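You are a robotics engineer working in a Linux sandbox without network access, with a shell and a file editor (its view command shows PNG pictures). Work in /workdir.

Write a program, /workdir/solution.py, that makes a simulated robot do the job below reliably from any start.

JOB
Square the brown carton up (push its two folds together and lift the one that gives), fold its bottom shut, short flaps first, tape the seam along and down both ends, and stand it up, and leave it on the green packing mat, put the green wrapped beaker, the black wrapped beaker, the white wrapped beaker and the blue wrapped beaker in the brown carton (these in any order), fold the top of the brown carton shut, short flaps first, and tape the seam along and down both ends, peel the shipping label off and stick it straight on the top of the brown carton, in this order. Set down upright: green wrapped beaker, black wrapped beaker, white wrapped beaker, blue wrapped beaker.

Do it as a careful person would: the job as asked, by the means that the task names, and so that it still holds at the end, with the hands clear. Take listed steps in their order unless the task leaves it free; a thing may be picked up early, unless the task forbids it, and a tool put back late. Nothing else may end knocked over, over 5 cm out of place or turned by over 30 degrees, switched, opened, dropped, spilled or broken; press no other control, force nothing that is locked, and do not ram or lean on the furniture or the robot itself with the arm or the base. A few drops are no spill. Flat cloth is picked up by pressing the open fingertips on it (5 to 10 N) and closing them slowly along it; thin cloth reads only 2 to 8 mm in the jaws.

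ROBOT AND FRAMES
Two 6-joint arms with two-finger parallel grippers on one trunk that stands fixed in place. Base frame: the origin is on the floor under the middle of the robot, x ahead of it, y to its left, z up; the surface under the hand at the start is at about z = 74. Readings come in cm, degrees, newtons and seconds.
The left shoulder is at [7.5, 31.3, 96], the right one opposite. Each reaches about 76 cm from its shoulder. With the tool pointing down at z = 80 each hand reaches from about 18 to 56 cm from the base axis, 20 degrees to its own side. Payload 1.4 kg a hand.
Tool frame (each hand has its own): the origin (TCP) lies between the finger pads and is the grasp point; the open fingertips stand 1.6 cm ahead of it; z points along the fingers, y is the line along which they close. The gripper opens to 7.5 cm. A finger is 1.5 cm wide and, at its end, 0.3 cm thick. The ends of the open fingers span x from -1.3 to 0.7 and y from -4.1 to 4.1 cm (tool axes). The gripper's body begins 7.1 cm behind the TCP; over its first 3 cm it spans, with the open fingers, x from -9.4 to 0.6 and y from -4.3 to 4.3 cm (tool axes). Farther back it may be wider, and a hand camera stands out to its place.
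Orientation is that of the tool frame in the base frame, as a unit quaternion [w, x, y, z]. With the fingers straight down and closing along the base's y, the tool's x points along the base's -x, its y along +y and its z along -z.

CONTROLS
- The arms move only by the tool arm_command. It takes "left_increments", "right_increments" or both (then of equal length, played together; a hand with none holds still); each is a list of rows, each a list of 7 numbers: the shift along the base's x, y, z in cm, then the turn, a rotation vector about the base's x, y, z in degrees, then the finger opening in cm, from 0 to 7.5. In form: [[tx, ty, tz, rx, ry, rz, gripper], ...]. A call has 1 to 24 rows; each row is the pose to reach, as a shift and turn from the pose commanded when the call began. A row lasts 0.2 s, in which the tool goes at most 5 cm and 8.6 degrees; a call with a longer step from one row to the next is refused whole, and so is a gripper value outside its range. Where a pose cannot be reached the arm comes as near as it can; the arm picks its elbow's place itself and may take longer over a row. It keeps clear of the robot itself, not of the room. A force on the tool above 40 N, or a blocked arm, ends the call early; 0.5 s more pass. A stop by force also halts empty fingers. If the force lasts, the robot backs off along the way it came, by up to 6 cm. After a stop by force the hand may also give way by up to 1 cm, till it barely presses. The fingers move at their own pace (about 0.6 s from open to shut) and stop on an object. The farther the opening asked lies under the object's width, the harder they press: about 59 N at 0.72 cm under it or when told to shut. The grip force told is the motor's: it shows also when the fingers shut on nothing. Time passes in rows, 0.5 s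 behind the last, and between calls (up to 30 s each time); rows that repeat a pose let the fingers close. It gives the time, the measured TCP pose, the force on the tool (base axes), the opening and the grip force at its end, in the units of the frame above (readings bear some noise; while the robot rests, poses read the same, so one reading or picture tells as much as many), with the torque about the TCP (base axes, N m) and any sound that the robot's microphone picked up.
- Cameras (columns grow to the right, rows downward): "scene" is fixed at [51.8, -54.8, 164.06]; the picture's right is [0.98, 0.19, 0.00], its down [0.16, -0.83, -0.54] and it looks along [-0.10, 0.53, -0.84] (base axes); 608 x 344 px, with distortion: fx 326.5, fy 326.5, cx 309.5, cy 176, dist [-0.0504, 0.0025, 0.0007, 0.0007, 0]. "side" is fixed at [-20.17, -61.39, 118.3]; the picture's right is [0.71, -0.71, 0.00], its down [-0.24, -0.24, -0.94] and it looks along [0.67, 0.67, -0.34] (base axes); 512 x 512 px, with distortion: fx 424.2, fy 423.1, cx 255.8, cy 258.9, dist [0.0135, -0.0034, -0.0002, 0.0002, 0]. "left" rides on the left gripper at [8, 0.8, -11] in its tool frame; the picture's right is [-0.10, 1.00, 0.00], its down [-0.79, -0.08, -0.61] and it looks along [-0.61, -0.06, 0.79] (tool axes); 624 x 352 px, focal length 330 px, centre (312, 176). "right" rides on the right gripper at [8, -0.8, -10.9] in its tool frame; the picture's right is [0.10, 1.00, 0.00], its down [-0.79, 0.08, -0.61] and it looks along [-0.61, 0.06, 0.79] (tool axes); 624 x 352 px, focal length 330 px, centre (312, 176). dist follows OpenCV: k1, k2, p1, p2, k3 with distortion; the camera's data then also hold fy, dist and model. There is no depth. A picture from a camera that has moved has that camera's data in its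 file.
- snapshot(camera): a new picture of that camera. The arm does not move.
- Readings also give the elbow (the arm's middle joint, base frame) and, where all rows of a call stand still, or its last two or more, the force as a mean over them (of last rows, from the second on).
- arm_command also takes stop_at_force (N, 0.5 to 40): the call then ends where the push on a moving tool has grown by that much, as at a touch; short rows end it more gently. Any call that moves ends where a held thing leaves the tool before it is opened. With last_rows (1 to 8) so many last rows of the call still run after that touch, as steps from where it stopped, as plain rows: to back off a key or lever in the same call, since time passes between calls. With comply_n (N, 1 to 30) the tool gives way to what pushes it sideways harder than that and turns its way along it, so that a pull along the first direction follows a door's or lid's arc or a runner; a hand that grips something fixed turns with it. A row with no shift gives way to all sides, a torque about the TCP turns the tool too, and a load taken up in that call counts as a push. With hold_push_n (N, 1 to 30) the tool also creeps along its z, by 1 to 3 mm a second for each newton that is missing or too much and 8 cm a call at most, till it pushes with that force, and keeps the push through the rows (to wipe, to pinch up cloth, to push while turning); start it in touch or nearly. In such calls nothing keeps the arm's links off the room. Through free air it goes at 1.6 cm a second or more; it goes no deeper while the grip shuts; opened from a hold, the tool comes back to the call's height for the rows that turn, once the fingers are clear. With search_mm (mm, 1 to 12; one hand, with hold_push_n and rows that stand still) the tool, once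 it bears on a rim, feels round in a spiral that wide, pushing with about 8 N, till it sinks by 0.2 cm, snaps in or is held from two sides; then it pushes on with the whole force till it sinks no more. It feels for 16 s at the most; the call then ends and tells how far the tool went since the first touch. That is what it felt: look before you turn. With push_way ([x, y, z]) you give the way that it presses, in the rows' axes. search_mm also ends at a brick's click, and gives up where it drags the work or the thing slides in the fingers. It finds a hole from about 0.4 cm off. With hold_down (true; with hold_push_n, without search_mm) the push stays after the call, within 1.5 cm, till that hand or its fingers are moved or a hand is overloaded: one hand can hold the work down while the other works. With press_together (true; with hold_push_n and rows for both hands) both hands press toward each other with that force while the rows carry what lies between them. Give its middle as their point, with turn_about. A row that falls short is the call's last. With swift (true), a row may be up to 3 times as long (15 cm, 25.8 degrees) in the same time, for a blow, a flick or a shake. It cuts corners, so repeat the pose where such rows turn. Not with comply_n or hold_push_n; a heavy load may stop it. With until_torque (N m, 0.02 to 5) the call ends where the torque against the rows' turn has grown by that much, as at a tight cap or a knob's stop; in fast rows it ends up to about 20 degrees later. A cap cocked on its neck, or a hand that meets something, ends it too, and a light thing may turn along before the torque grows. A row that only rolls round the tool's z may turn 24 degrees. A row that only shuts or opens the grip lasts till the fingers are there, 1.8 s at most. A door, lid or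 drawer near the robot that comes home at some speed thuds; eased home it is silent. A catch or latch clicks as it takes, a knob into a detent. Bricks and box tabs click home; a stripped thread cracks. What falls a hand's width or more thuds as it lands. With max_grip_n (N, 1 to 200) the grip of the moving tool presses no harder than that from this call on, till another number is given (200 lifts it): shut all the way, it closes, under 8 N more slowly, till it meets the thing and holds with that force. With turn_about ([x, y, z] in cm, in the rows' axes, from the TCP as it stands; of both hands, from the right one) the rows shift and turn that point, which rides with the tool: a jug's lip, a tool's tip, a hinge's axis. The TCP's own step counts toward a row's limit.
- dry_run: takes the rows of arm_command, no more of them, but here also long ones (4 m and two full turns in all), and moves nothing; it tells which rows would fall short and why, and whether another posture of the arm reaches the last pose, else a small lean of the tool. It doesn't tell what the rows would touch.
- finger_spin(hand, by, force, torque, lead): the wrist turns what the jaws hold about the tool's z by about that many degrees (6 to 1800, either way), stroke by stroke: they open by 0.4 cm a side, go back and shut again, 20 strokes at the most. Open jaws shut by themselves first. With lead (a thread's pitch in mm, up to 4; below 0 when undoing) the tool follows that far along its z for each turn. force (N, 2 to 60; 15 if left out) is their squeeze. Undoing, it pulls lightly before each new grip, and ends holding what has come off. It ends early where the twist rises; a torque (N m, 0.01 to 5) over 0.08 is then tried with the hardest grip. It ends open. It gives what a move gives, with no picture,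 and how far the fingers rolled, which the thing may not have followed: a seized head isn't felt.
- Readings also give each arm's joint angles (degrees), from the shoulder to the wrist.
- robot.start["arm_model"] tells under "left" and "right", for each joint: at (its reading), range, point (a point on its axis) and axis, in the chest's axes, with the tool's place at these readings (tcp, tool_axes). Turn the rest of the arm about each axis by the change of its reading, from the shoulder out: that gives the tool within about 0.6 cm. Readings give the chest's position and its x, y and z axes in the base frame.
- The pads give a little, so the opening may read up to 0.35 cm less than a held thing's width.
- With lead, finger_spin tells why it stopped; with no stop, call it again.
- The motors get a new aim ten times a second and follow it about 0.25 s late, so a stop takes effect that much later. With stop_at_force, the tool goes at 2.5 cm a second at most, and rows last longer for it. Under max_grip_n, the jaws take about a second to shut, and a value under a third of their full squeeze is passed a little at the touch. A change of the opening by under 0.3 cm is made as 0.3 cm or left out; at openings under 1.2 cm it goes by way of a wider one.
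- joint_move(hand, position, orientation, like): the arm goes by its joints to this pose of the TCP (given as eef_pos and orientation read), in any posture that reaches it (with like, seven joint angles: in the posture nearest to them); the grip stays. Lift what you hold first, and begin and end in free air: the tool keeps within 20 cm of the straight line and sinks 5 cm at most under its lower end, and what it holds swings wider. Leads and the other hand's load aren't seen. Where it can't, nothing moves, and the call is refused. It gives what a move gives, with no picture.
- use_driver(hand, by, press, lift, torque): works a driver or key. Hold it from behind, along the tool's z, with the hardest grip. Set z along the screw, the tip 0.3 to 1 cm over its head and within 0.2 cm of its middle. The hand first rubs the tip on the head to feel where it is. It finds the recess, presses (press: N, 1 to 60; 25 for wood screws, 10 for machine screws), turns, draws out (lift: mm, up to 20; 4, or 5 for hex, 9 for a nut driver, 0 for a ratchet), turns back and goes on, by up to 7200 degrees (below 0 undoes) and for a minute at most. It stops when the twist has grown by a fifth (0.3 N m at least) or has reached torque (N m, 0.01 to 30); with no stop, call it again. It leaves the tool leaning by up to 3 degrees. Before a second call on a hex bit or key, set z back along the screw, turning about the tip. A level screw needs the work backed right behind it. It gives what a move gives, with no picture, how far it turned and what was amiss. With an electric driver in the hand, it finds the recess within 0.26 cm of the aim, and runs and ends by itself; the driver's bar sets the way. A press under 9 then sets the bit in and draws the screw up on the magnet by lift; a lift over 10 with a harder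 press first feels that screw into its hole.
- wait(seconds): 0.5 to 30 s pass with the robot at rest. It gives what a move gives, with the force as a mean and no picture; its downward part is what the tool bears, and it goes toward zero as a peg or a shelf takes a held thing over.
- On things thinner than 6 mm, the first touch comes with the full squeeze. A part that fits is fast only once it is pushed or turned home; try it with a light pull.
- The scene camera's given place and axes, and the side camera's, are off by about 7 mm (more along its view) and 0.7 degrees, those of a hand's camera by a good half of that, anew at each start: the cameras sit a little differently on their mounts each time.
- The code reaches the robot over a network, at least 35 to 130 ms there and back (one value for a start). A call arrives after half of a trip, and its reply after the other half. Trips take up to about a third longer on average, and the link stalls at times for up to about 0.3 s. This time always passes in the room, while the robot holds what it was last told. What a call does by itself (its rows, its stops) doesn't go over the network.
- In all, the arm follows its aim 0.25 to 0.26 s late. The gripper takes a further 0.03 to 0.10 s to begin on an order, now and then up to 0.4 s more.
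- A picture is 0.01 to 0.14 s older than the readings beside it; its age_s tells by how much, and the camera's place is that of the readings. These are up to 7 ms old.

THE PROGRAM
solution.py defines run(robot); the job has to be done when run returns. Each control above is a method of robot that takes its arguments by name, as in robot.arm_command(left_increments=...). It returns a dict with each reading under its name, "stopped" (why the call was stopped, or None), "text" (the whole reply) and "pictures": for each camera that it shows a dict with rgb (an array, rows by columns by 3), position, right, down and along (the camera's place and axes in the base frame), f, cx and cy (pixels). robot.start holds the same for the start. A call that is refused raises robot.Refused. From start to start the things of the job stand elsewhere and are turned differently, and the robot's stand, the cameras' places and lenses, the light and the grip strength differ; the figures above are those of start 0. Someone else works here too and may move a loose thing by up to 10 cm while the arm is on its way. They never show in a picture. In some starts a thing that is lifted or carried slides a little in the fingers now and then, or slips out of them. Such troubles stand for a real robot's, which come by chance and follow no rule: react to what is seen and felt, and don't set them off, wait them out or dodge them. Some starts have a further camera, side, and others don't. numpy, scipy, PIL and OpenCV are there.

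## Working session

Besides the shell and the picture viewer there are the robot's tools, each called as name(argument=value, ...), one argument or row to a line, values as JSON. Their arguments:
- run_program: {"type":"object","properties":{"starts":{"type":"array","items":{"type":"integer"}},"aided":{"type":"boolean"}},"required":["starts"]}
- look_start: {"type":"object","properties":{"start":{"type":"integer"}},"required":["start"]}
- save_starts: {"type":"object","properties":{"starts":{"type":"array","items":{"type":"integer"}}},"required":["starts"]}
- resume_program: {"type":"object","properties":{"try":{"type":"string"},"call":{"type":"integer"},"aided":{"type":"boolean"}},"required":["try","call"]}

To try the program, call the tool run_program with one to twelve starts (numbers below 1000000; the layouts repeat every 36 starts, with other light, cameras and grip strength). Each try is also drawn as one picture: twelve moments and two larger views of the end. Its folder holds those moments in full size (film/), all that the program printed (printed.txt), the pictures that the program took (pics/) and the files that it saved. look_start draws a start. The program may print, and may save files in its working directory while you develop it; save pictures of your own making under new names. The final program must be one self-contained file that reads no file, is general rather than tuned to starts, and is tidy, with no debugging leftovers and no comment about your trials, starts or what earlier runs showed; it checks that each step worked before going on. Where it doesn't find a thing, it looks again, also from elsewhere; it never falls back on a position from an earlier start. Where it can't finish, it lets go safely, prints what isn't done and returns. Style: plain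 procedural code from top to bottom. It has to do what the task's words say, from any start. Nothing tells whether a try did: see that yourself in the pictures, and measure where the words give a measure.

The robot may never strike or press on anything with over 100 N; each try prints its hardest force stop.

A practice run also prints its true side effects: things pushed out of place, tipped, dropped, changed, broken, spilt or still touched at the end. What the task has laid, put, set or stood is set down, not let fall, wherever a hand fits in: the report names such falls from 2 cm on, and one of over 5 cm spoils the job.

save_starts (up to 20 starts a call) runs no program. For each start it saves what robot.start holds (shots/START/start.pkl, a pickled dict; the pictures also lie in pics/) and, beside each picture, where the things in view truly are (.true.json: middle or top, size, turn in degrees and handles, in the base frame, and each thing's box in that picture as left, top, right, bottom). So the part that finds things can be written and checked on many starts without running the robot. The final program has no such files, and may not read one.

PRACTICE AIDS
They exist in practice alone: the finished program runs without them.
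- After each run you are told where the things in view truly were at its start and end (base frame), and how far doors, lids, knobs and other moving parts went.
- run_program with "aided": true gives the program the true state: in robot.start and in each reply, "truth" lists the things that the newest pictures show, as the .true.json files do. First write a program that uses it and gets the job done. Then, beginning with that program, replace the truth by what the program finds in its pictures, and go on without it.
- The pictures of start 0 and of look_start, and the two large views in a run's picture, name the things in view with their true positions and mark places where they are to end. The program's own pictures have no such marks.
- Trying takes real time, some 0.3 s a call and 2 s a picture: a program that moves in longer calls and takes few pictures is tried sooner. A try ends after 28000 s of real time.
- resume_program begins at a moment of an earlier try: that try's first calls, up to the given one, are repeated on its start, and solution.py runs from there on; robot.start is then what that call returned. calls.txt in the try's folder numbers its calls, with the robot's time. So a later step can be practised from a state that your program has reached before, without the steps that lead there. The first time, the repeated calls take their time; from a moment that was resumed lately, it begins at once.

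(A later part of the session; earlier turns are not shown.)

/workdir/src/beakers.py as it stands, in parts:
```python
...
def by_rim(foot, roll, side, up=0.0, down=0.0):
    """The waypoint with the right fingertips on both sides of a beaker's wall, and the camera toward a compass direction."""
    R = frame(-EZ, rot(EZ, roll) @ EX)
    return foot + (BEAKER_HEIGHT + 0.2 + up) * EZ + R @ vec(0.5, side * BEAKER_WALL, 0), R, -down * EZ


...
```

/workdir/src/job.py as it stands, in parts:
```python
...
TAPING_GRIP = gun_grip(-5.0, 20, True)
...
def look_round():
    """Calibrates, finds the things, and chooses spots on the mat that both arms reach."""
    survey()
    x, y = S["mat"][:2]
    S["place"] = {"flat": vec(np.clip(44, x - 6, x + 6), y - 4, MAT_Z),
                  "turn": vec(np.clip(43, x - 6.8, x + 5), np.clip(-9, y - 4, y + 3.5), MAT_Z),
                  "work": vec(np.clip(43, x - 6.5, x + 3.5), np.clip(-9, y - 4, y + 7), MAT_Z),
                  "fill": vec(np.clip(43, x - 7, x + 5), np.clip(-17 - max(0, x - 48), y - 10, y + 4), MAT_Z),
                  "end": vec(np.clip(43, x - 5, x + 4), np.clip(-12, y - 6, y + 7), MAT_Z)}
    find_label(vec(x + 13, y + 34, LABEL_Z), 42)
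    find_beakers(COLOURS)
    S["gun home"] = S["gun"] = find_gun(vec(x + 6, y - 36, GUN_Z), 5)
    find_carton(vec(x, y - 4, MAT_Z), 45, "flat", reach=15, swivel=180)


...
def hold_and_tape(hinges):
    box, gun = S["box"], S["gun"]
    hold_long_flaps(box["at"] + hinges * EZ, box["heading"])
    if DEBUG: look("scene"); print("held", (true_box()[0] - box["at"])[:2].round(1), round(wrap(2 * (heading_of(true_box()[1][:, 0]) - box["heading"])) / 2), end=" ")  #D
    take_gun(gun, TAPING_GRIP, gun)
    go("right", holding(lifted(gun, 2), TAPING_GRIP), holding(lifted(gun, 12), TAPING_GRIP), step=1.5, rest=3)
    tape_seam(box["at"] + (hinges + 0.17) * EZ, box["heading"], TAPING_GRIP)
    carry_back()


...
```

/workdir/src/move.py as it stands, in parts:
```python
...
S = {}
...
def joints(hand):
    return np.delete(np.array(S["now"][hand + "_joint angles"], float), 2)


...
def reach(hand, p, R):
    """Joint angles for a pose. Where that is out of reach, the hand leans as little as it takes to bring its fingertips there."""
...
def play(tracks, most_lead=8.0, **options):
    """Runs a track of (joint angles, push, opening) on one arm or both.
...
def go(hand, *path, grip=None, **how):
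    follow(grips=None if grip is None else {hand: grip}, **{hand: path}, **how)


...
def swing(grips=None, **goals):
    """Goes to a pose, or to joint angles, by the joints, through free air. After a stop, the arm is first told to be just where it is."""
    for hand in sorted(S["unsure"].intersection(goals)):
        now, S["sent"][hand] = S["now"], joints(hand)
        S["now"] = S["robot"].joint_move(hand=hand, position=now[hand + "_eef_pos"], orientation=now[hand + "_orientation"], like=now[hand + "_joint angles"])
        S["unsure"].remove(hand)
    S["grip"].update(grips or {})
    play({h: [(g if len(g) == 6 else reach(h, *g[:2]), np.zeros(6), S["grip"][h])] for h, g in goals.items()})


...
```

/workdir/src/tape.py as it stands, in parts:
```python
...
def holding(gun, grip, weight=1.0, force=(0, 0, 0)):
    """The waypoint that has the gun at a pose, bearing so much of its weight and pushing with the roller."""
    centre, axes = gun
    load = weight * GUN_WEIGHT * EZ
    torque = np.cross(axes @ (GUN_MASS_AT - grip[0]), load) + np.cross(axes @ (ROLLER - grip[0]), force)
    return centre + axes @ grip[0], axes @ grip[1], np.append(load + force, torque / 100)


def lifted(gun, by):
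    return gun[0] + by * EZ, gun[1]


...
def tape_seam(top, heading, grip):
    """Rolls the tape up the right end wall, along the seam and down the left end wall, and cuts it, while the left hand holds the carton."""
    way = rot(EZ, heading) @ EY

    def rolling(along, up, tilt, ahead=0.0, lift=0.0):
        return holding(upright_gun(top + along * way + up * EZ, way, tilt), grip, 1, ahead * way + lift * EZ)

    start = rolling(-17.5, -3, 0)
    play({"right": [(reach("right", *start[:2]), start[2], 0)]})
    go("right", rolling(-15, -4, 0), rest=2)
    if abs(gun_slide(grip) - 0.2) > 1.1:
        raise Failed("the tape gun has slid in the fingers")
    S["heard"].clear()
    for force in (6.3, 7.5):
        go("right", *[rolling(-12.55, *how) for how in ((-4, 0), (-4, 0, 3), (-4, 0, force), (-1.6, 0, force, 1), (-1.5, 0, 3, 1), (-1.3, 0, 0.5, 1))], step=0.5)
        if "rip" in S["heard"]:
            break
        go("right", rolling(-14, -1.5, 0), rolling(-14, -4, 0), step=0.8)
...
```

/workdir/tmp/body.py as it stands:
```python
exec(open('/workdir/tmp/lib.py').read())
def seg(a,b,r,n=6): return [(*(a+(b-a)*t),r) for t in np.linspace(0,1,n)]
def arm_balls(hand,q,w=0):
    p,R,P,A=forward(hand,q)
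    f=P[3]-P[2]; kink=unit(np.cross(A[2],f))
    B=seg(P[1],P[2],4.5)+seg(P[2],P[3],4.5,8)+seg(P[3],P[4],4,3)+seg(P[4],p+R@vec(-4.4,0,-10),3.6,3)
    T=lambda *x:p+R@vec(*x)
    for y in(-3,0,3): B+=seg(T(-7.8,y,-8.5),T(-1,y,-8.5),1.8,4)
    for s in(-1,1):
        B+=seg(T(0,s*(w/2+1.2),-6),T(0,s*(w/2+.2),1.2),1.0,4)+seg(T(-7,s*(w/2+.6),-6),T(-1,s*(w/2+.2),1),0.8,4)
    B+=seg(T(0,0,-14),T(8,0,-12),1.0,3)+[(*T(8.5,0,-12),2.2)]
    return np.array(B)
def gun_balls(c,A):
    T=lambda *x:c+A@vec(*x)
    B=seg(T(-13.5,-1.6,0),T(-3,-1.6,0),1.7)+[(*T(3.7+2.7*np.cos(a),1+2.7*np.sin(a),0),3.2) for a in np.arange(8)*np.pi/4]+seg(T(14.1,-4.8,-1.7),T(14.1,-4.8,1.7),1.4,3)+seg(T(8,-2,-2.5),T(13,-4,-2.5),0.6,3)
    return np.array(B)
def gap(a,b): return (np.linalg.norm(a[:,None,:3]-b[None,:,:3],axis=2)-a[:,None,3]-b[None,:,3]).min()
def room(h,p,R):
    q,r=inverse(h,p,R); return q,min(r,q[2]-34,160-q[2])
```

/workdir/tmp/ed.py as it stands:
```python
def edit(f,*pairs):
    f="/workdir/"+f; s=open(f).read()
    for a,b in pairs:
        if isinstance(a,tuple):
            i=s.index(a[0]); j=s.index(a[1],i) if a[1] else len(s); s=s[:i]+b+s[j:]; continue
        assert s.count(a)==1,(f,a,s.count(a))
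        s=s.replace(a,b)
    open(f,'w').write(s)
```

```bash
cd /workdir && cat src/steps.py src/beakers.py src/label.py && cat exp/all.py && cat mk.py
```

```text
# ---------------------------------------------------------------- squaring and turning the carton

def drag_flat(middle, heading, goal):
    """Presses both hands on the flat carton and slides it toward a goal, and by up to 45 degrees toward lying straight.

    The fingertips creep over the card, so they go briskly and farther than the carton is to."""
    turn = np.clip(-1.3 * heading, -55, 55)
    shift = (goal - middle) * (1.25 + 3 / (np.linalg.norm(goal - middle) + 1.5))
    shift *= min(1, (12 if abs(heading) < 40 else 3) / (np.linalg.norm(shift) + 0.01))
    slant = np.clip(heading + turn / 2, -22, 22) - turn / 2
    across, along = np.abs(rot(EZ, slant - heading) @ EY)[:2]
    arm = rot(EZ, slant) @ EY * min(10.5 / (across + 0.01), 15.5 / (along + 0.01), 9.5 + abs(turn) / 10)

    def spot(hand, t):
        return middle + shift * (t - 0.1) + 0.9 * EZ + SIDE[hand] * rot(EZ, turn * t) @ arm

    def waypoint(hand, t, lean, up=0.0, down=0.0):
        ahead = spot(hand, t + 0.1) - spot(hand, t)
        return tip_at(spot(hand, t) + up * EZ, hand_axes(0, lean, -SIDE[hand] * 18), down * (0.8 * ahead / (np.linalg.norm(ahead) + 0.02) - EZ))

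    lean = {h: best_lean(h, lambda a: [waypoint(h, t, a) for t in (0, 1)], 12, most=56) for h in SIDE}

    def both(t, *how):
        return {h: waypoint(h, t, lean[h], *how) for h in SIDE}

    stages = 2 + int(max(np.linalg.norm(spot(h, 1) - spot(h, 0)) for h in SIDE) / 3)
    swing(**both(0, 16), grips={"left": 0, "right": 0})
    confirm_carton()
    together(both(0, 1.5), both(0))
    together(*[both(t, 0, 4) for t in np.linspace(0, 1, stages)], both(1), both(1, 1.5), both(1, 16))


def fold_corner(foot, u, angle):
    """The right fold, with the left one at foot and the walls at an angle."""
    a = np.radians(angle)
    return foot + 22.5 * u + 0.35 * EZ + 15.3 * (u * np.cos(a) + EZ * np.sin(a))


def at_left_fold(middle, heading):
    """The waypoint for the left hand beside the flat carton, leaning back as far as it takes to clear the label feeder."""
    choices = [tip_at(middle + 20 * rot(EZ, heading) @ EY, hand_axes(heading, lean, -22)) for lean in (15, 22, 29, 36)]
    return max(choices, key=lambda w: min(clearance([w], 0, [feeder()]), 1.5))


def push_folds(middle, heading, lean, force):
    """Pushes the folds of the flat carton together, lifts the right one and squares the carton up.

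    The right fingers overhang the fold, so that they bear on the upper layer alone."""
    u = rot(EZ, heading) @ -EY
    left, right = at_left_fold(middle, heading)[1], hand_axes(heading, 15, lean)
    foot, far = middle - 20.0 * u, middle + 21.8 * u
    swing(left=tip_at(foot + 16 * EZ, left), right=tip_at(far + 16 * EZ, right), grips={"left": 0, "right": 0})
    confirm_carton()
    follow(left=[tip_at(foot + EZ, left), tip_at(foot, left, -5 * EZ)], right=[tip_at(far + EZ, right), tip_at(far, right, -5 * EZ)], step=2, rest=1)
    mark("down")  #D
    foot[2], far[2] = tip("left")[2], tip("right")[2] + 0.55
    follow(left=[tip_at(foot + 1.7 * u, left, 2 * u - 3 * EZ)], right=[tip_at(far + 0.3 * EZ, right)], step=0.5, rest=2)
    mark("touched")  #D
    foot = tip("left")
    far = foot + 36.9 * u + (far[2] - foot[2]) * EZ
    go("right", tip_at(far + 2.5 * u, right), tip_at(far, right), step=0.8)
    mark("swept")  #D

    def flat(f, up):
        return {"left": tip_at(foot, left, f * u - 3 * EZ), "right": tip_at(far + up * EZ, right, -f * u)}

    def bent(a, f):
        fold = fold_corner(foot, u, a) + 0.2 * u - min(2.5, 0.6 + a / 30) * EZ
        return {"left": tip_at(foot, left, f * u - 3 * EZ),
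                "right": tip_at(fold, hand_axes(heading, 15, min(11, lean + (a - 10) / 4)), -f * u)}

    together(flat(10, 0), flat(13, 1.3), step=0.5)
    mark("seated")  #D
    if tip("left")[2] > foot[2] + 1.3 and not FAKE:
        raise Failed("the left fingers slid over the fold")
    slid = ((tip("left") - foot) @ u - 0.8) * u * (not FAKE)
    foot, far = foot + slid, far + slid
    together(flat(force, 1.5), flat(force, 1.6), flat(force, 1.8), flat(force, 2.3), flat(force, 3), bent(20, 0.72 * force), bent(30, 0.5 * force), bent(40, 0.4 * force), step=1, most_lead=25)
    mark("pushed")  #D
    together(bent(45, 9))
    span = np.linalg.norm(tip("left") - tip("right"))
    print("span %.1f" % span)  #D
    if not 32 < span < 35.6 and not FAKE:
        together(flat(6, 0.3), flat(0, 0.3), step=1)
        raise Failed("the fold did not give")
    together(bent(60, 6), bent(75, 4), bent(90, 3), step=1)
    go("right", *[tip_at(fold_corner(foot, u, a) + out * u - 2 * EZ, aim("right")[1]) for a, out in ((70, 0.5), (50, 0.5), (35, 1), (30, 3))], step=1.5)
    go("right", moved("right", 8 * EZ))
    over_fold(foot, heading, 30)


def square_again(middle, heading, angle):
    """Squares up a carton whose walls have sprung back to an angle."""
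    u = rot(EZ, heading) @ -EY
    foot = middle - (11.5 + 7.6 * np.cos(np.radians(angle))) * u
    left = at_left_fold(foot + 18.6 * u, heading)[1]
    swing(left=tip_at(foot - 4 * u + 22 * EZ, left), right=tip_at(foot + 38 * u + 24 * EZ, hand_axes(heading, 15, 22)), grips={"left": 0})
    go("left", tip_at(foot - 2 * u + 2 * EZ, left), tip_at(foot - 1.5 * u, left, -4 * EZ), tip_at(foot, left, -4 * EZ), step=2)
    over_fold(foot, heading, angle)


def over_fold(foot, heading, first):
    """Takes the raised fold between the right hand's fingers and bends the walls well past square, so that they spring back to it."""
    jaws, lean, u = 7.0, np.radians(22), rot(EZ, heading) @ -EY
    left, right = aim("left")[1], hand_axes(heading, 15, 22)
    across, along = -u * np.cos(lean) + EZ * np.sin(lean), -u * np.sin(lean) - EZ * np.cos(lean)

    def astride(angle):
        corner, a = fold_corner(foot, u, angle), np.radians(angle)
        if angle < 70:
            return corner + 2.3 * along + jaws / 2 * across
        return corner - jaws * np.sin(a + lean) / np.sin(a) * u - jaws / 2 * across

    go("right", tip_at(astride(first) + 4 * u + 6 * EZ, right), grip=jaws)
    go("right", tip_at(astride(first) + 3 * u, right), tip_at(astride(first), right), step=1.5)
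    arc = [point for point in ((first + 1, 4, 0), (45, 5, 0), (60, 4, 0), (75, 3, 3), (91, 2, 10)) if point[0] > first]
    follow(left=[tip_at(foot, left, f * u - 5 * EZ) for _, f, _ in arc], right=[tip_at(astride(a), right, -f * u - d * EZ) for a, f, d in arc], step=1)
    go("left", moved("left", -1.5 * u + 6 * EZ), moved("left", -8 * u + 20 * EZ))
    go("right", *[tip_at(astride(a), right, -f * u - d * EZ) for a, f, d in ((100, 1, 10), (115, 0, 8), (135, 0, 7))], step=1)
    pause(25)
    go("right", *[tip_at(astride(a) + up * EZ, right) for a, up in ((125, 0), (110, 0.3), (95, 1), (90, 3), (90, 10))], step=1)


def at_end(hand, middle, heading, lean, gap=0.0, squeeze=0.0, down=0.0):
    """The waypoint with a hand's shut fingertips at the middle of its end wall."""
    inward = SIDE[hand] * rot(EZ, heading) @ -EY
    splay = 36 - min(12, max(0, -SIDE[hand] * heading / 3.5))
    return tip_at(middle - (11.35 + gap) * inward, hand_axes(heading, lean, -SIDE[hand] * splay), squeeze * inward - down * EZ)


def by_its_ends(*how):
    return {h: at_end(h, *how) for h in SIDE}


def in_reach(*pairs, room=3):
    return all(solve(h, *w[:2])[1] > room and solve(h, *w[:2])[0][2] < 158 for pair in pairs for h, w in pair.items())


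def together(*pairs, **how):
    follow(**{h: [pair[h] for pair in pairs] for h in SIDE}, **how)


def turn_over(middle, heading, before, after, goal, squeeze=6.0):
    """Takes the carton between both hands by its end walls and turns its near side to the top.

    before and after are the heights of the grip over the mat; goal is where the grip ends.
    What the wrists lack of a quarter turn, the carton makes up for by rolling over its edge."""
    def on_edge(angle, lift=0.0):
        sin, cos = np.sin(np.radians(angle)), np.cos(np.radians(angle))
        return vec(goal[0] + before * (sin - 1) - after * cos, goal[1], MAT_Z + before * cos + after * sin + lift)

    def aloft(first, amount):
        return [by_its_ends(on_edge(a, 1.5) * EZ + (middle + (on_edge(amount) - middle) * min(1.0, a / 50)) * (EX + EY), heading * (1 - a / amount), first - a, 0, squeeze)
                for a in np.linspace(0, amount, 7)]

    def least_lean(centre, least, gap=0.0):
        return min(lean for lean in range(least, 42, 2) if lean == 40 or in_reach(by_its_ends(centre, 0, lean, gap)))

    first = max(lean for lean in range(40, 72, 2) if lean == 40 or in_reach(by_its_ends(middle, heading, lean), by_its_ends(middle, heading, lean, 2.5)))
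    amount = max(a for a in range(66, 91, 2) if a == 66 or in_reach(*aloft(first, a)[3:]))
    roll = [(on_edge(a), least_lean(on_edge(a), first - amount)) for a in np.linspace(amount, 90, 4)]
    last = roll[-1][1]
    print("lean", first, amount, [r[1] for r in roll])  #D
    swing(**by_its_ends(middle + 20 * EZ, heading, 40, 5), grips={"left": 0, "right": 0})
    confirm_carton()
    together(by_its_ends(middle + 8 * EZ, heading, first, 4), by_its_ends(middle, heading, first, 2.5))
    together(by_its_ends(middle, heading, first), by_its_ends(middle, heading, first, 0, squeeze), step=1)
    mark("held")  #D
    together(*aloft(first, amount), step=1.5, turn=4)
    mark("turned")  #D
    together(by_its_ends(on_edge(amount), 0, first - amount, 0, squeeze), *[by_its_ends(centre, 0, lean, 0, squeeze, 1.5) for centre, lean in roll], step=0.6, rest=2)
    mark("down")  #D
    together(by_its_ends(on_edge(90), 0, last), by_its_ends(on_edge(90), 0, last + 4, 2.5), step=1)
    together(by_its_ends(on_edge(90, 5), 0, min(last + 24, 35), 4), by_its_ends(on_edge(90, 14), 0, 35, 5))


# ---------------------------------------------------------------- the beakers

BEAKER_HEIGHT = 7.2
BEAKER_RADIUS = 2.65
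BEAKER_WALL = 2.0
SEATS = ((3.7, -7.2, 0.75), (-3.7, -7.2, 0.75), (3.7, -0.4, 0.35), (-3.7, -0.4, 0.35))


def standing(beakers):
    return [(foot + BEAKER_HEIGHT * EZ, 0, (0, 0), BEAKER_RADIUS) for foot in beakers]


def round_beaker(foot, heading, lean, up=0.0, down=0.0):
    """The waypoint with the pads on both sides of a beaker."""
    return foot + (5.7 + up) * EZ, hand_axes(heading, lean), -down * EZ


def best_hold(hand, foot, lean, things):
    """How good the best heading for the hand round a beaker is, and that heading."""
    def worth(turn):
        low, high = (round_beaker(foot, azimuth(hand, foot) + turn, lean, up) for up in (0, 10))
        return min(spare(hand, low, high), 12) + 8 * min(clearance([low], 7.5, things), 2) - abs(turn) / 40, azimuth(hand, foot) + turn
    return max(worth(turn) for turn in range(-90, 91, 15))


def bring_beaker(hand, colour, spot, things):
    """Carries a beaker to a spot, low over the table where the way is free."""
    foot = find_beaker(hand, colour)
    holds = [(lean, *best_hold(hand, foot, lean, things), *best_hold(hand, spot, lean, things)) for lean in range(6, 55, 8)]
    lean, _, first, _, last = max(holds, key=lambda h: h[1] + h[3] - abs(h[0] - 22) / 8)

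    def carrying(t, *how):
        return round_beaker(foot + (spot - foot) * t, first + (last - first) * t, lean, *how)

    way = np.linspace(0, 1, 12)
    free = clearance([carrying(t, 2.5) for t in way], 5.3, things) > 1 and gap_to([(*(foot + (spot - foot) * t), BEAKER_RADIUS) for t in way], things) > 1.5
    swing(**{hand: carrying(0, 11)}, grips={hand: 7.5})
    confirm_beaker(hand, colour)
    go(hand, carrying(0, 3), carrying(0), step=1.5)
    S["holding"] = {"name": colour + " beaker", "hand": hand, "rest": carrying(1, 0, -1), "opening": 7.5, "width": (4.5, 5.8)}
    grip_it(18)
    go(hand, carrying(0, 2.5, -1), *[carrying(t, 2.5 if free else 10, -1) for t in (0, 0.5, 1)], carrying(1, 2, -1), step=2.5)
    put_down()
    S["beakers"][colour] = spot
    swing(**{hand: HOME})


def by_rim(foot, roll, side, up=0.0, down=0.0):
    """The waypoint with the right fingertips on both sides of a beaker's wall, and the camera toward a compass direction."""
    R = frame(-EZ, rot(EZ, roll) @ EX)
    return foot + (BEAKER_HEIGHT + 0.2 + up) * EZ + R @ vec(0.5, side * BEAKER_WALL, 0), R, -down * EZ


def seat_beaker(colour, middle, heading, seat):
    """Takes a beaker by its rim and sets it on the carton's floor.

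    The grip is shallow, so that the camera stays above the flaps."""
    foot = find_beaker("right", colour)
    side, roll, first = np.sign(seat[0]), heading - 90, azimuth("right", foot) + 250
    goal = middle + rot(EZ, heading) @ vec(*seat)
    door = middle + rot(EZ, heading) @ vec(0.6 * seat[0], -3, 0)
    swing(right=by_rim(foot, first, side, 14), grips={"right": 3.4})
    go("right", by_rim(foot, first, side, 5))
    confirm_beaker("right", colour)
    go("right", by_rim(foot, first, side, 2), by_rim(foot, first, side), step=1.5)
    S["holding"] = {"name": colour + " beaker", "hand": "right", "rest": by_rim(foot, first, side, 0, -1), "opening": 3.4, "width": (0.25, 1.2), "height": 20}
    grip_it(25)
    go("right", by_rim(foot, first, side, 2, -1), step=1, rest=2)
    if not still_held():
        raise Failed("the %s beaker slipped out" % colour)
    go("right", by_rim(foot, first, side, 4, -1), by_rim(foot, first, side, 20, -1), step=2.5)
    confirm_carton(["right"])
    go("right", by_rim(door, roll, side, 20, -1), by_rim(door, roll, side, 12, -1), by_rim(goal, roll, side, 9, -1), by_rim(goal, roll, side, 2, -1), step=2)
    if not still_held():
        raise Failed("the %s beaker slipped out" % colour)
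    go("right", by_rim(goal, roll, side), by_rim(goal, roll, side, 0, 2), step=0.6)
    print("seat", (pose("right")[0] - aim("right")[0]).round(1), width("right"))  #D
    if (pose("right")[0] - aim("right")[0])[2] > 2.5:
        raise Failed("the %s beaker does not go down to the floor" % colour)
    S["holding"] = None
    set_grip(right=width("right") + 1.0)
    go("right", by_rim(goal, roll, side), by_rim(goal, roll, side, 4), by_rim(door, roll, side, 14), step=1.5)
    swing(right=HOME)


# ---------------------------------------------------------------- the label

LABEL_Z = 81.5
LABEL_HALF = vec(5.7, 3.8, 0)


def feeder():
    middle, heading = S["label"]
    return middle + 2.6 * rot(EZ, heading) @ EX, heading, (6, 6), 0


def pinching(edge, way, tilt, opening=0.0, depth=1.3):
    """The waypoint with one left fingertip over the label's end and one under it, pointing along a way and down by a tilt."""
    R = frame(way * np.cos(np.radians(tilt)) - EZ * np.sin(np.radians(tilt)), np.cross(EZ, way))
    return tip_at(edge + depth * way, R, spot=vec(-0.3, 0, 1.6), opening=opening)


def peel_label(middle, heading):
    """Pinches the end that stands out of the feeder and lifts the label off."""
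    way = rot(EZ, heading) @ EX
    edge = middle - LABEL_HALF[0] * way

    def waypoint(ahead, up, tilt, opening):
        return pinching(edge + ahead * way + up * EZ, way, tilt, opening)

    tilt = best_lean("left", lambda a: [waypoint(0, 0, a, 3), waypoint(-3, 1, a, 3)], 28, 24, 52)
    swing(left=waypoint(-3, 12, tilt + 10, 3), grips={"left": 3})
    confirm("label", ["left"], label_model(), middle, heading)
    go("left", waypoint(-3.5, 2, tilt, 3), waypoint(-2.5, 0, tilt, 3), waypoint(0, 0, tilt, 3), step=1.2)
    set_grip(20, left=0)
    go("left", waypoint(0, 1, tilt, 0), waypoint(0.5, 5, tilt, 0), waypoint(0.5, 8, tilt, 0), step=0.7)
    go("left", waypoint(0, 18, max(tilt, 40), 0))
    note("peeled", [look("left"), look("scene")], None)  #D


def stick_label(top, heading):
    """Lays the label on the far half of the top, its free end first, and smooths it down with the right fingertips."""
    way, across = rot(EZ, heading) @ -EY, rot(EZ, heading) @ EX
    middle = top + 3 * across + 0.5 * way

    def laying(ahead, up, opening=0.0):
        return pinching(middle + ahead * way + up * EZ, way, 28, opening, 0)

    def pressing(ahead, aside, up, force=0.0, lean=26):
        return tip_at(middle + ahead * way + aside * across + up * EZ, hand_axes(heading - 20, lean, 18), -force * EZ)

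    lean = best_lean("right", lambda a: [pressing(u, 2.5, 0, 0, a) for u in (-5, 5)], 26, 18, 50)
    swing(left=laying(-2, 14))
    go("left", laying(-2, 8), rest=3)
    go("left", laying(-2, 6), laying(-3.4, 3.5), laying(-4.2, 1), step=0.6)
    mark("laid")  #D
    swing(right=pressing(6, 0, 12, 0, lean), grips={"right": 0})
    go("right", *[pressing(*w, lean) for w in ((4, 0, 1.5, 0), (4, 0, 0, 0), (4, 0, 0, 6), (1, 0, 0, 6))], step=1.2)
    go("left", laying(-4.2, 1.5, 1.5), laying(-7, 2, 1.5), step=0.6)
    go("left", laying(-13, 9, 1.5))
    swing(left=HOME)
    strokes = ((-5.2, 0, 0, 5), (-5.2, 0, 0, 0), (-5.2, 0, 1, 0))
    for aside in (-2.6, 2.6):
        strokes += ((4.2, aside, 1, 0), (4.2, aside, 0, 0), (4.2, aside, 0, 5), (-5.2, aside, 0, 5), (-5.2, aside, 0, 0), (-5.2, aside, 1, 0))
    go("right", *[pressing(*w, lean) for w in strokes], step=1.2)
    go("right", pressing(0, 0, 14, 0, lean))
FIRST,LAST=0,99
DATA=[]; ERR={}
def pack(v):
    if "packed" not in v:
        d={k:v[k] for k in ("name","f","mid","dist","at","axes","on_tool","q","width","tool") if k in v}; d["png"]=cv2.imencode(".jpg",v["rgb"],[1,96,cv2.IMWRITE_JPEG_SAMPLING_FACTOR,cv2.IMWRITE_JPEG_SAMPLING_FACTOR_444])[1]; v["packed"]=d
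    return v["packed"]
def plain(x): return [plain(y) for y in x if not(isinstance(y,dict) and "parts" in y)] if isinstance(x,(tuple,list)) else x
def note(name,views,found):
    if FAKE: return
    T={}
    for v,n,t in VIEWS[-4:]:
        if any(v is w for w in views) or not views: T.update({x["name"]:x for x in (t["things"] if isinstance(t,dict) else t)})
    if T: S["robot"].truth=list(T.values())
    del VIEWS[:-4]
    T=truth(); box={k:v for k,v in S.get("box",{}).items() if k!="model"}
    DATA.append(dict(kind=name,views=[pack(v) for v in views],found=plain(found),truth=T,mat=S["mat"].copy(),box=box,call=S["robot"].n,pose={h:pose(h) for h in SIDE}))
    f=lambda v:"["+" ".join("%.1f"%x for x in v)+"]"
    if name=="carton":
        msg="%s%s h%.0f s%d q%.2f"%(found[3],f(found[1][:2]),found[2],found[4],found[0])
        try:
            c,B,th=true_box(); e=(found[1]-c)[:2]; msg+=" e"+f(e)+" dh%.0f th%.0f "%(wrap(2*(found[2]-heading_of(B[:,0])))/2,th)
            if "half" in found[3] or "ajar" in found[3]: msg+=flaps("b" if "bottom" in found[3] else "t")
        except Exception: pass
        print(" ",msg)
    elif name=="tape": print("  tape"," ".join("%.2f"%x for x in found))
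    elif name=="in hand": print("slide%.1f"%found[0],end=" ")
    elif name=="label on top": print("  label q%.2f"%found[0],f((found[1]-S["box"]["at"])@rot(EZ,S["box"]["heading"])),"%.0f"%(found[2]-S["box"]["heading"]))
def fake_perception():
    G=globals(); T=FAKET
    def fc(near,heading,*shapes,**k):
        sh=shapes[0]
        if "box" not in S: c=T["brown carton"]; near,heading=vec(*c["centre"][:2],MAT_Z)+7.5*rot(EZ,c["yaw"])@EX,c["yaw"]+90
        elif shapes==("flat",): near,heading=S["place"]["flat"],0.
        elif sh=="flat": sh="lying"; near=near+2*EY
        inspect(vec(near[0],near[1],82),SIDE,0,44); S["views"]=[]
        S["box"]=dict(at=vec(near[0],near[1],MAT_Z),heading=heading,shape=sh,skew=0,model=None); return S["box"]
    def fb(cs): [inspect(vec(x,y,79),[h],distance=44) for h,x,y in SWEEP if "beakers" not in S]; swing(left=HOME,right=HOME); S.setdefault("beakers",{c:vec(*T[c+" wrapped beaker"]["centre"][:2],TABLE_Z) for c in cs})
    def f1(h,c): inspect(S["beakers"][c]+5*EZ,[h],0,32); return S["beakers"][c]
    def fg(near,h): inspect(near,["right"]); return near,rot(EZ,h)
    def fl(near,d): inspect(near,["left"],0,d); S["label"]=vec(*T["shipping label"]["centre"]),T["shipping label"]["yaw"]+90; return S["label"]
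    G.update(find_carton=fc,find_beakers=fb,find_beaker=f1,find_gun=fg,find_label=fl,confirm=lambda *a:0,confirm_beaker=lambda *a:0,tape_shows=lambda h:1,label_on_top=lambda h:0,gun_slide=lambda g:0)
def run(robot):
    dev_begin(robot)
    if FAKE: fake_perception()
    try:
        for k in range(S.get("stage",0),min(LAST+1,len(STAGES))):
            STAGES[k][0](); S["stage"]=k+1; S.pop("views",0); save("s%d"%(k+1))
            if k==0 and not FAKE and truth().get("green packing mat"): print("off",S["mat"][:2]-truth()["green packing mat"]["top"][:2])
        print("ALL DONE t=%.0f"%S["now"]["time"])
    except Exception as e:
        import traceback; print("FAILED",repr(e),[(f.name,f.lineno) for f in traceback.extract_tb(e.__traceback__)][1:6])
    if not FAKE: pickle.dump(DATA,open("data.pkl","wb"))
    quiet()
import sys,base64,zlib,pickle,glob,py_compile
# mk.py exp_file [run_dir tag]...
mods=open('/workdir/src/ORDER').read().split()
src=''.join(open(f'/workdir/src/{m}.py').read() for m in mods)
states=[]
for run,tag in zip(sys.argv[2::2],sys.argv[3::2]):
    d=sorted(glob.glob(f"/workdir/runs/{run}*"))[0]
    raw=open(f'{d}/state_{tag}.pkl','rb').read()
    states.append(base64.b64encode(zlib.compress(raw)).decode());print('resume',d.split('/')[-1],'call',pickle.loads(raw)['calls'])
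src+=f'\nSTATES = {states!r}\nSTATE = STATES[0] if STATES else ""\n'+open('/workdir/exp/dev.py').read()+'\n'+open(sys.argv[1]).read()
open('/workdir/solution.py','w').write(src);py_compile.compile('/workdir/solution.py',doraise=True)
```

```bash
cd /workdir && cat > tmp/e1.py <<'EOF'
exec(open('tmp/ed.py').read())
edit('src/tape.py',('''    start = rolling(-17.5, -3, 0)
    play({"right": [(reach("right", *start[:2]), start[2], 0)]})
    go("right", rolling(-15, -4, 0), rest=2)''','''    start = rolling(-21, 4, 0)
    play({"right": [(reach("right", *start[:2]), start[2], 0)]})
    go("right", rolling(-17.5, -3, 0), rolling(-15, -4, 0), rest=2)'''))
EOF
python3 tmp/e1.py && python3 mk.py exp/all.py && time AUDIT=1.2 python3 fake.py 15 29 13 20 26 9
```

```text
15 [ 37.5 -15. ] 394 calls; leant: {'look_round/fb/inspect l': 10, 'look_round/fc/inspect r': 12, 'tape_bottom/seal/place_carton/shift_carton r': 13, 'tape_bottom/seal/fold_long_flaps l': 13, 'stand_up/place_carton/shift_carton r': 13, 'fill/seat_beaker r': 12, 'tape_top/seal/place_carton/shift_carton r': 10, 'tape_top/seal/fold_long_flaps l': 9, 'tidy_up/place_carton/shift_carton r': 9}
    {'feed square_up/push_folds l': 0.5, 'plat tape_top/seal/hold_and_tape/tape_seam r': -0.0}
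29 [ 37.5 -10. ] 377 calls; leant: {'look_round/fb/inspect l': 10, 'tape_bottom/seal/place_carton/shift_carton r': 13, 'tape_bottom/seal/fold_long_flaps l': 13, 'stand_up/place_carton/shift_carton r': 13, 'fill/seat_beaker r': 12, 'tape_top/seal/place_carton/shift_carton r': 10, 'tape_top/seal/fold_long_flaps l': 9, 'tidy_up/place_carton/shift_carton r': 9}
    {'plat tape_top/seal/hold_and_tape/tape_seam r': -0.0}
13 [ 47.5 -15. ] 374 calls; leant: {'look_round/fb/inspect l': 10, 'tape_bottom/seal/place_carton/shift_carton r': 14, 'tape_bottom/seal/fold_long_flaps l': 12, 'stand_up/place_carton/shift_carton r': 14, 'fill/seat_beaker r': 12, 'tape_top/seal/place_carton/shift_carton r': 11, 'tape_top/seal/fold_long_flaps l': 9, 'tidy_up/place_carton/shift_carton r': 10}
    {}
20 [ 42.5 -25. ] 386 calls; leant: {'look_round/fb/inspect l': 10, 'tape_bottom/seal/place_carton/shift_carton r': 13, 'tape_bottom/seal/fold_long_flaps l': 11, 'tape_bottom/seal/hold_and_tape/hold_long_flaps l': 9, 'stand_up/place_carton/shift_carton r': 13, 'fill/seat_beaker r': 8, 'tape_top/seal/place_carton/shift_carton r': 12, 'tape_top/seal/fold_long_flaps l': 8, 'tidy_up/place_carton/shift_carton r': 11}
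    {}
26 [ 37.5 -15. ] 395 calls; leant: {'look_round/fb/inspect l': 10, 'tape_bottom/seal/place_carton/shift_carton r': 13, 'tape_bottom/seal/fold_long_flaps l': 13, 'stand_up/place_carton/shift_carton r': 13, 'fill/seat_beaker r': 12, 'tape_top/seal/place_carton/shift_carton r': 10, 'tape_top/seal/fold_long_flaps l': 9, 'tidy_up/place_carton/shift_carton r': 9}
    {'plat tape_top/seal/hold_and_tape/tape_seam r': -0.0}
9 [ 42.5 -10. ] 374 calls; leant: {'look_round/fb/inspect l': 10, 'tape_bottom/seal/place_carton/shift_carton r': 14, 'tape_bottom/seal/fold_long_flaps l': 12, 'stand_up/place_carton/shift_carton r': 14, 'fill/seat_beaker r': 12, 'tape_top/seal/place_carton/shift_carton r': 11, 'tape_top/seal/fold_long_flaps l': 9, 'tidy_up/place_carton/shift_carton r': 10}
    {}
real	1m28.095s
user	1m27.957s
sys	0m0.288s
```

```bash
cd /workdir && cat > tmp/e1.py <<'EOF'
exec(open('tmp/ed.py').read())
edit('src/job.py',('np.clip(43, x - 6.5, x + 3.5)','np.clip(43, x - 6.5, x + 5.5)'),('holding(lifted(gun, 12), TAPING_GRIP), step=1.5, rest=3)','holding(lifted(gun, 12), TAPING_GRIP), step=1.5)'))
edit('src/beakers.py',('by_rim(foot, first, side, 2, -1), step=1, rest=2)','by_rim(foot, first, side, 2, -1), step=1)'))
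edit('src/move.py',('''        now, S["sent"][hand] = S["now"], joints(hand)
        S["now"] = S["robot"].joint_move(hand=hand, position=now[hand + "_eef_pos"], orientation=now[hand + "_orientation"], like=now[hand + "_joint angles"])
        S["unsure"].remove(hand)
''','''        now, here = S["now"], joints(hand)
        try:
            S["now"] = S["robot"].joint_move(hand=hand, position=now[hand + "_eef_pos"], orientation=now[hand + "_orientation"], like=now[hand + "_joint angles"])
        except S["robot"].Refused:
            continue
        S["sent"][hand] = here
        S["unsure"].remove(hand)
'''))
EOF
python3 tmp/e1.py; grep -h -o "Hitch:.*" runs/08[7-9]_*/printed.txt | cut -c1-60 | sort | uniq -c; cat exp/dev.py | head -80; cat src/find.py
```

```text
      3 Hitch: a hand met something
      1 Hitch: the blue beaker has been moved
      1 Hitch: the blue beaker slipped out
      3 Hitch: the fold did not give
      3 Hitch: the green beaker has been moved
      3 Hitch: the tape does not take on the end wall
      1 Hitch: the tape gun has slid in the fingers
      2 Hitch: the tape gun slipped out
      2 Hitch: the white beaker has been moved
      5 Hitch: the white beaker is not to be seen as it should be
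      1 Hitch: the white beaker slipped out


# ---- dev helpers
import pickle, base64, zlib
class Counter:
    def __init__(self, robot, n): self.r = robot; self.n = n; self.start = robot.start; self.Refused = robot.Refused; self.truth = robot.start.get("truth", []); self.log = []
    def __getattr__(self, name):
        f = getattr(self.r, name)
        def call(**kw):
            out = f(**kw); self.n += 1
            if "truth" in out: self.truth = out["truth"]
            if name in ("arm_command","wait") and not out.get("stopped") and "left_ft_torque" in out:
                self.log.append({h:(S["sent"][h].copy(),S["drag"][h].copy(),np.delete(np.array(out[h+"_joint angles"],float),2),np.append(out[h+"_ft_force"],out[h+"_ft_torque"])) for h in SIDE})
            extra = [l for l in out["text"].split("\n") if not l.startswith(("time", "left_", "right_", "chest", "taken", "stops so far", "left joints", "right joints"))]
            if extra and extra[0].startswith("heard") and len(extra)==1: print("#%d:%s"%(self.n,extra[0][7:].replace(", ","").replace("rip","r")),end=" ")
            elif extra: print("   #%d" % self.n, " / ".join(extra).replace("hand out of reach, approached as far as the arm can","SHORT")[:200])
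            return out
        return call

def dev_begin(robot):
    if STATE:
        all_=[pickle.loads(zlib.decompress(base64.b64decode(s))) for s in STATES]
        def far(d):
            if len(all_)==1 or FAKE: return 0
            if "left_eef_pos" in robot.start: return sum(np.abs(np.array(d["now"][h+"_eef_pos"])-robot.start[h+"_eef_pos"]).sum() for h in SIDE)
            return min(np.linalg.norm(np.array(d["now"][h+"_eef_pos"])+from_quat(d["now"][h+"_orientation"])@vec(8,0.8*SIDE[h],-11)-p["position"]) if h in SIDE else 0 for h,p in robot.start["pictures"].items())
        print("state match",[round(float(far(d)),1) for d in all_])
        S.update(min(all_,key=far))
        S["robot"] = Counter(robot, S.pop("calls")); S.setdefault("holding",None); S["heard"]=set(); S.setdefault("unsure",set())
        if "left_eef_pos" in robot.start: S["now"] = robot.start
        if "sent" not in S:
            S["sent"]=dict(S["aim"]);S["goal"]=dict(S["aim"]);S["push"]={h:np.zeros(6) for h in SIDE};S["drag"]={h:np.zeros(6) for h in SIDE}
        return True
    begin(Counter(robot, 0))
    return False

def save(tag):
    d = {k: v for k, v in S.items() if k not in ("robot","views")}
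    d["now"] = {k: v for k, v in S["now"].items() if k != "pictures"}
    d["calls"] = S["robot"].n
    pickle.dump(d, open("state_%s.pkl" % tag, "wb"))
    print("[%s %d]"%(tag, d["calls"]),end=" ")

def truth():
    t = S["robot"].truth
    t = t["things"] if isinstance(t, dict) else t
    return {x["name"].replace("brown carton ", ""): x for x in t}

def gauge():
    M = np.array(truth()["green packing mat"]["top"])[:2]
    d = np.append(M - S["mat"][:2], 0)
    for h in SIDE: S["shift"][h] = S["shift"][h] + d
    S["fixed"] = {k: (a + d, b) for k, (a, b) in S["fixed"].items()}
    S["mat"][:2] = M

def rep(tag=""):
    T = truth()
    try: c, R, th = true_box(); c = "c%s u%s w%s" % (c.round(1), R[:, 0].round(2), R[:, 2].round(2))
    except Exception: c = "?"
    print("  T", tag, "t=%.0f" % S["now"]["time"], c, " ".join("%s=%.0f" % ("".join(w[0] for w in n.split()[:2]), x["now"]) for n, x in sorted(T.items()) if "now" in x))

def st(tag="", hands=SIDE):
    f = lambda v: "[" + " ".join("%.1f" % x for x in v) + "]"
    print("  S", tag, " | ".join("%s p%s e%s F%s w%.1f" % (h[0], f(pose(h)[0]), f(pose(h)[0] - aim(h)[0]), f(S["now"][h + "_ft_force"]), width(h)) for h in hands))

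def shot(*cams):
    for c in cams or ("scene", "side"):
        if c in S["robot"].start["pictures"] or c in ("scene", "left", "right") or S.get("has_side"):
            look(c)

def quiet():
    pickle.dump(S["robot"].log,open("log.pkl","wb")); print(" " * 2500)
def heading_of(u): return float(np.degrees(np.arctan2(u[1], u[0]))) + 90
def rw():
    T=truth(); return T["right wall"]["now"] if "right wall" in T else T["left wall"]["now"] if "left wall" in T else 180-T["back wall"]["now"]
def true_box():
    """centre, [u,v,w] with w toward the bottom flaps, wall angle"""
    T=truth(); th=rw(); a=np.radians(th); d=vec(np.cos(a),np.sin(a),0); n=vec(np.sin(a),-np.cos(a),0)
    mid={"front":-7.5*d-0.175*EY,"back":7.5*d+0.175*EY,"right":11*EX+0.175*n,"left":-11*EX-0.175*n}
    A=[];B=[]


# ---------------------------------------------------------------- finding the things, and checking on the work

COLOURS = ("green", "black", "white", "blue")
SWEEP = [("left", *spot) for spot in ((38, 28), (34, 32), (42, 16), (56, 16), (30, 32), (34, 26), (62, 26), (56, 0), (40, 44), (38, -2))] + [("right", 40, -20), ("right", 40, -40)]
OPEN, SHUT = (0, 0, 0, 0), (90, 90, 90, 90)
HALF_SHUT = (88, 88, 52, 52)
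SHAPES = {"lying": (90, OPEN, OPEN), "bottom open": (180, OPEN, OPEN), "bottom half shut": (180, (88, 88, 0, 0), OPEN), "bottom shut": (180, SHUT, OPEN),
          "on its side": (270, SHUT, OPEN), "top open": (0, SHUT, OPEN), "top half shut": (0, SHUT, (88, 70, 50, 0)), "shut": (0, SHUT, SHUT),
          "bottom ajar": (180, HALF_SHUT, OPEN), "top ajar": (0, SHUT, HALF_SHUT)}
SKEWS = {"lying": (0, 22, 44, 62), "bottom open": (0, -16, 16), "bottom half shut": (0, -16, 16)}


def search(name, target, hands, fit, enough, distance=42.0):
    """Looks at a place, and again from elsewhere, till fit(views, again) finds a thing with a good enough score."""
    for swerve in (0, 25, -25):
        views = inspect(target, hands, swerve, distance + abs(swerve) / 4) + [look("scene")]
        found = fit(views, swerve != 0)
        note(name, views, found)  #D
        if found[0] > enough:
            return found
    raise Failed("the %s is not to be seen as it should be" % name)


def confirm(name, hands, model, place, heading):
    """A last look, from where the hands are, whether a thing has been moved. A warning that proved false is not given twice."""
    views = [look(camera) for camera in (*hands, "scene")]
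    score, at, turned = locate(views, model, place, heading, 11, 12)
    here = refine(views, model, place, heading, (0.35,))[0]
    note("confirm " + name, views, (score, at, turned, here, place))  #D
    if np.linalg.norm(at - place) > 1.6 and score > max(0.3, here + 0.1) and np.linalg.norm(place - S.get("warned", 0 * EZ)) > 1:
        S["warned"] = place
        raise Failed("the %s has been moved" % name)


def confirm_carton(hands=SIDE):
    confirm("carton", hands, S["box"]["model"], S["box"]["at"], S["box"]["heading"])


def fit_carton(views, shape, near, heading, reach, swivel):
    """The score, place, heading, shape, skew of the walls and model with which the carton in a shape fits best."""
    if shape == "flat":
        return (*locate(views, flat_model(), near, heading, reach, swivel), shape, 0, flat_model())
    fits = [(*locate(views, carton_model(*SHAPES[shape], skew), near, heading, reach, swivel), skew) for skew in SKEWS.get(shape, (0,))]
    score, place, heading, skew = max(fits, key=lambda fit: fit[0])
    if shape in SKEWS:
        skew = max(range(skew - 12, skew + 13, 3), key=lambda s: refine(views, carton_model(*SHAPES[shape], s), place, heading, (0.3,))[0])
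        score, place, heading = locate(views, carton_model(*SHAPES[shape], skew), place, heading, 0, 0)
    return score, place, heading, shape, skew, carton_model(*SHAPES[shape], skew)


def find_carton(near, heading, *shapes, reach=11, swivel=30):
    """Finds where the carton is, and in which of these shapes."""
    def fit(views, again):
        fits = [fit_carton(views, shape, vec(near[0], near[1], MAT_Z), heading, max(reach, 20 * again), max(swivel, 84 * again)) for shape in shapes]
        S["views"] = views
        return max(fits, key=lambda f: f[0])

    flat = shapes == ("flat",)
    found = search("carton", vec(near[0], near[1], MAT_Z if flat else 82), SIDE, fit, 0.25, 48 if flat else 44)
    S["box"] = dict(zip(("at", "heading", "shape", "skew", "model"), found[1:]))
    return S["box"]


def tape_shows(height):
    """Whether the last pictures of the carton show tape all along the seam and on the left end wall: it is redder than the card beside it."""
    box = S["box"]
    R, top = rot(EZ, box["heading"]), height * EZ

    def redness(view, points):
        pixels = project(view, box["at"] + points @ R.T)
        seen = inside(view, pixels) & (sample(gripper_mask(view), pixels) == 0)
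        seen &= in_sight(points, (view["at"] - box["at"]) @ R, [(top + vec(-7.8, -11, 0.1), 15.6 * EX, 22 * EY)])
        colour = sample(view["soft"], pixels[seen]) + 3
        return np.median(colour[:, 0] / colour[:, 1]) if seen.mean() > 0.3 else np.nan

    parts = [patch(top + vec(-1, y, 0), 2 * EX, 6 * EY, 0.7) for y in (-10.5, -3, 4.5)] + [patch(top + vec(-1, 11.4, -2.8), 2 * EX, 2 * EZ, 0.5)]
    ratios = np.array([[redness(view, p) / redness(view, np.vstack([p - 5 * EX, p + 5 * EX])) for view in S["views"]] for p in parts])
    note("tape", S["views"], np.nan_to_num(ratios).max(1))  #D
    return (ratios > 1.08).any(1).all()


def spot_beaker(view, colour, near, reach):
    """The score and place of the beaker of a colour in one picture. Both its outline and its colour have to fit."""
    model, found = beaker_model(colour, True), []
    for _, foot, _ in best_poses([view], beaker_model(colour, False), near, 0, reach, 0, 0.5, 1, 4):
        facing = np.degrees(np.arctan2(*(view["at"] - foot)[1::-1]))
        foot = refine([view], model, foot, facing, (0.25, 0.1))[1]
        found.append(((vec(2, 1) * fitness([view], model, foot[None], facing, 0.1)[:, 0]).min(), foot))
    return max(found, key=lambda f: f[0])


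def find_beakers(colours):
    """Looks over the table, from more and more places, till it has found these beakers."""
    best = {colour: (0, None) for colour in colours}
    for hand, x, y in SWEEP:
        view = inspect(vec(x, y, 79), [hand], distance=44)[0]
        for colour in colours:
            best[colour] = max(best[colour], spot_beaker(view, colour, vec(x, y, TABLE_Z), 26), key=lambda f: f[0])
        note("beakers", [view], dict(best))  #D
        if min(score for score, _ in best.values()) > 0.45:
            break
    swing(left=HOME, right=HOME)
    for colour in colours:
        if best[colour][0] < 0.3:
            raise Failed("the %s beaker is not to be seen standing" % colour)
    S["beakers"] = {colour: best[colour][1] for colour in colours}


def find_beaker(hand, colour):
    """Takes a close look at a beaker where it was last known to be."""
    near = S["beakers"][colour]
    found = search(colour + " beaker", near + 5 * EZ, [hand], lambda views, again: spot_beaker(views[0], colour, near, 14), 0.3, 32)
    S["beakers"][colour] = found[1]
    return found[1]


def confirm_beaker(hand, colour):
    view, foot = look(hand), S["beakers"][colour]
    here, (score, at) = spot_beaker(view, colour, foot, 1)[0], spot_beaker(view, colour, foot, 12)
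    note("confirm %s beaker" % colour, [view], (score, at, here))  #D
    if (here < 0.1 or np.linalg.norm(at - foot) > 1.2 and score > max(0.22, here + 0.08)) and np.linalg.norm(foot - S.get("warned", 0 * EZ)) > 0.6:
        S["warned"] = foot
        raise Failed("the %s beaker has been moved" % colour)


def find_gun(near, heading):
    _, centre, heading = search("tape gun", near, ["right"], lambda views, again: locate(views, gun_model(), near, heading, 22 if again else 13, 180 if again else 48), 0.42)
    return centre, rot(EZ, heading)


def gun_slide(grip):
    """How far the gun sits from where it should in the right fingers, along its handle, by the edge of the roll."""
    view = look("right")
    axes = view["tool"][1] @ grip[1].T
    slides = np.arange(-3, 3.1, 0.2)[:, None, None] * EX
    arcs = [np.array([HUB - grip[0] + radius * rot(EZ, a) @ EX for a in range(160, 221, 6)]) for radius in (4.2, 4.6, 5.1, 5.7, 6.2)]
    colours = sample(view["soft"], project(view, view["tool"][0] + (np.vstack(arcs) + slides) @ axes.T)) + 3
    warmth = (colours[..., 1] / colours[..., 2]).reshape(len(slides), len(arcs), -1).mean(2)
    slide = slides[(warmth @ vec(0.5, 0.5, 1, -1, -1)).argmax(), 0, 0]
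    note("in hand", [view], (slide, grip))  #D
    return slide


def find_label(near, distance):
    S["label"] = search("label", near, ["left"], lambda views, again: locate(views, label_model(), near, 0, 28 if again else 16, 66), 0.5, distance)[1:]
    return S["label"]


def label_on_top(height):
    """By how many degrees the label on the carton's top is turned from straight, or None if it is not there."""
    box = S["box"]
    score, middle, heading = locate(S["views"], label_model(False), box["at"] + height * EZ, box["heading"] + 90, 8, 42)
    note("label on top", S["views"], (score, middle, heading))  #D
    return abs(heading - box["heading"] - 90) if score > 0.4 else None
```

```bash
cd /workdir && grep -c Hitch runs/089_*/printed.txt; python3 mk.py exp/all.py && python3 fake.py 15 9
```

```text
runs/089_start13/printed.txt:0
runs/089_start15/printed.txt:1
runs/089_start2/printed.txt:0
runs/089_start22/printed.txt:5
runs/089_start26/printed.txt:0
runs/089_start29/printed.txt:1
runs/089_start6/printed.txt:1
runs/089_start9/printed.txt:5
15 [ 37.5 -15. ] 394 calls; leant: {'look_round/fb/inspect l': 10, 'look_round/fc/inspect r': 12, 'tape_bottom/seal/place_carton/shift_carton r': 14, 'tape_bottom/seal/fold_long_flaps l': 12, 'stand_up/place_carton/shift_carton r': 14, 'fill/seat_beaker r': 12, 'tape_top/seal/place_carton/shift_carton r': 11, 'tape_top/seal/fold_long_flaps l': 9, 'tidy_up/place_carton/shift_carton r': 10}
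9 [ 42.5 -10. ] 374 calls; leant: {'look_round/fb/inspect l': 10, 'tape_bottom/seal/place_carton/shift_carton r': 14, 'tape_bottom/seal/fold_long_flaps l': 12, 'stand_up/place_carton/shift_carton r': 14, 'fill/seat_beaker r': 12, 'tape_top/seal/place_carton/shift_carton r': 11, 'tape_top/seal/fold_long_flaps l': 9, 'tidy_up/place_carton/shift_carton r': 10}
```

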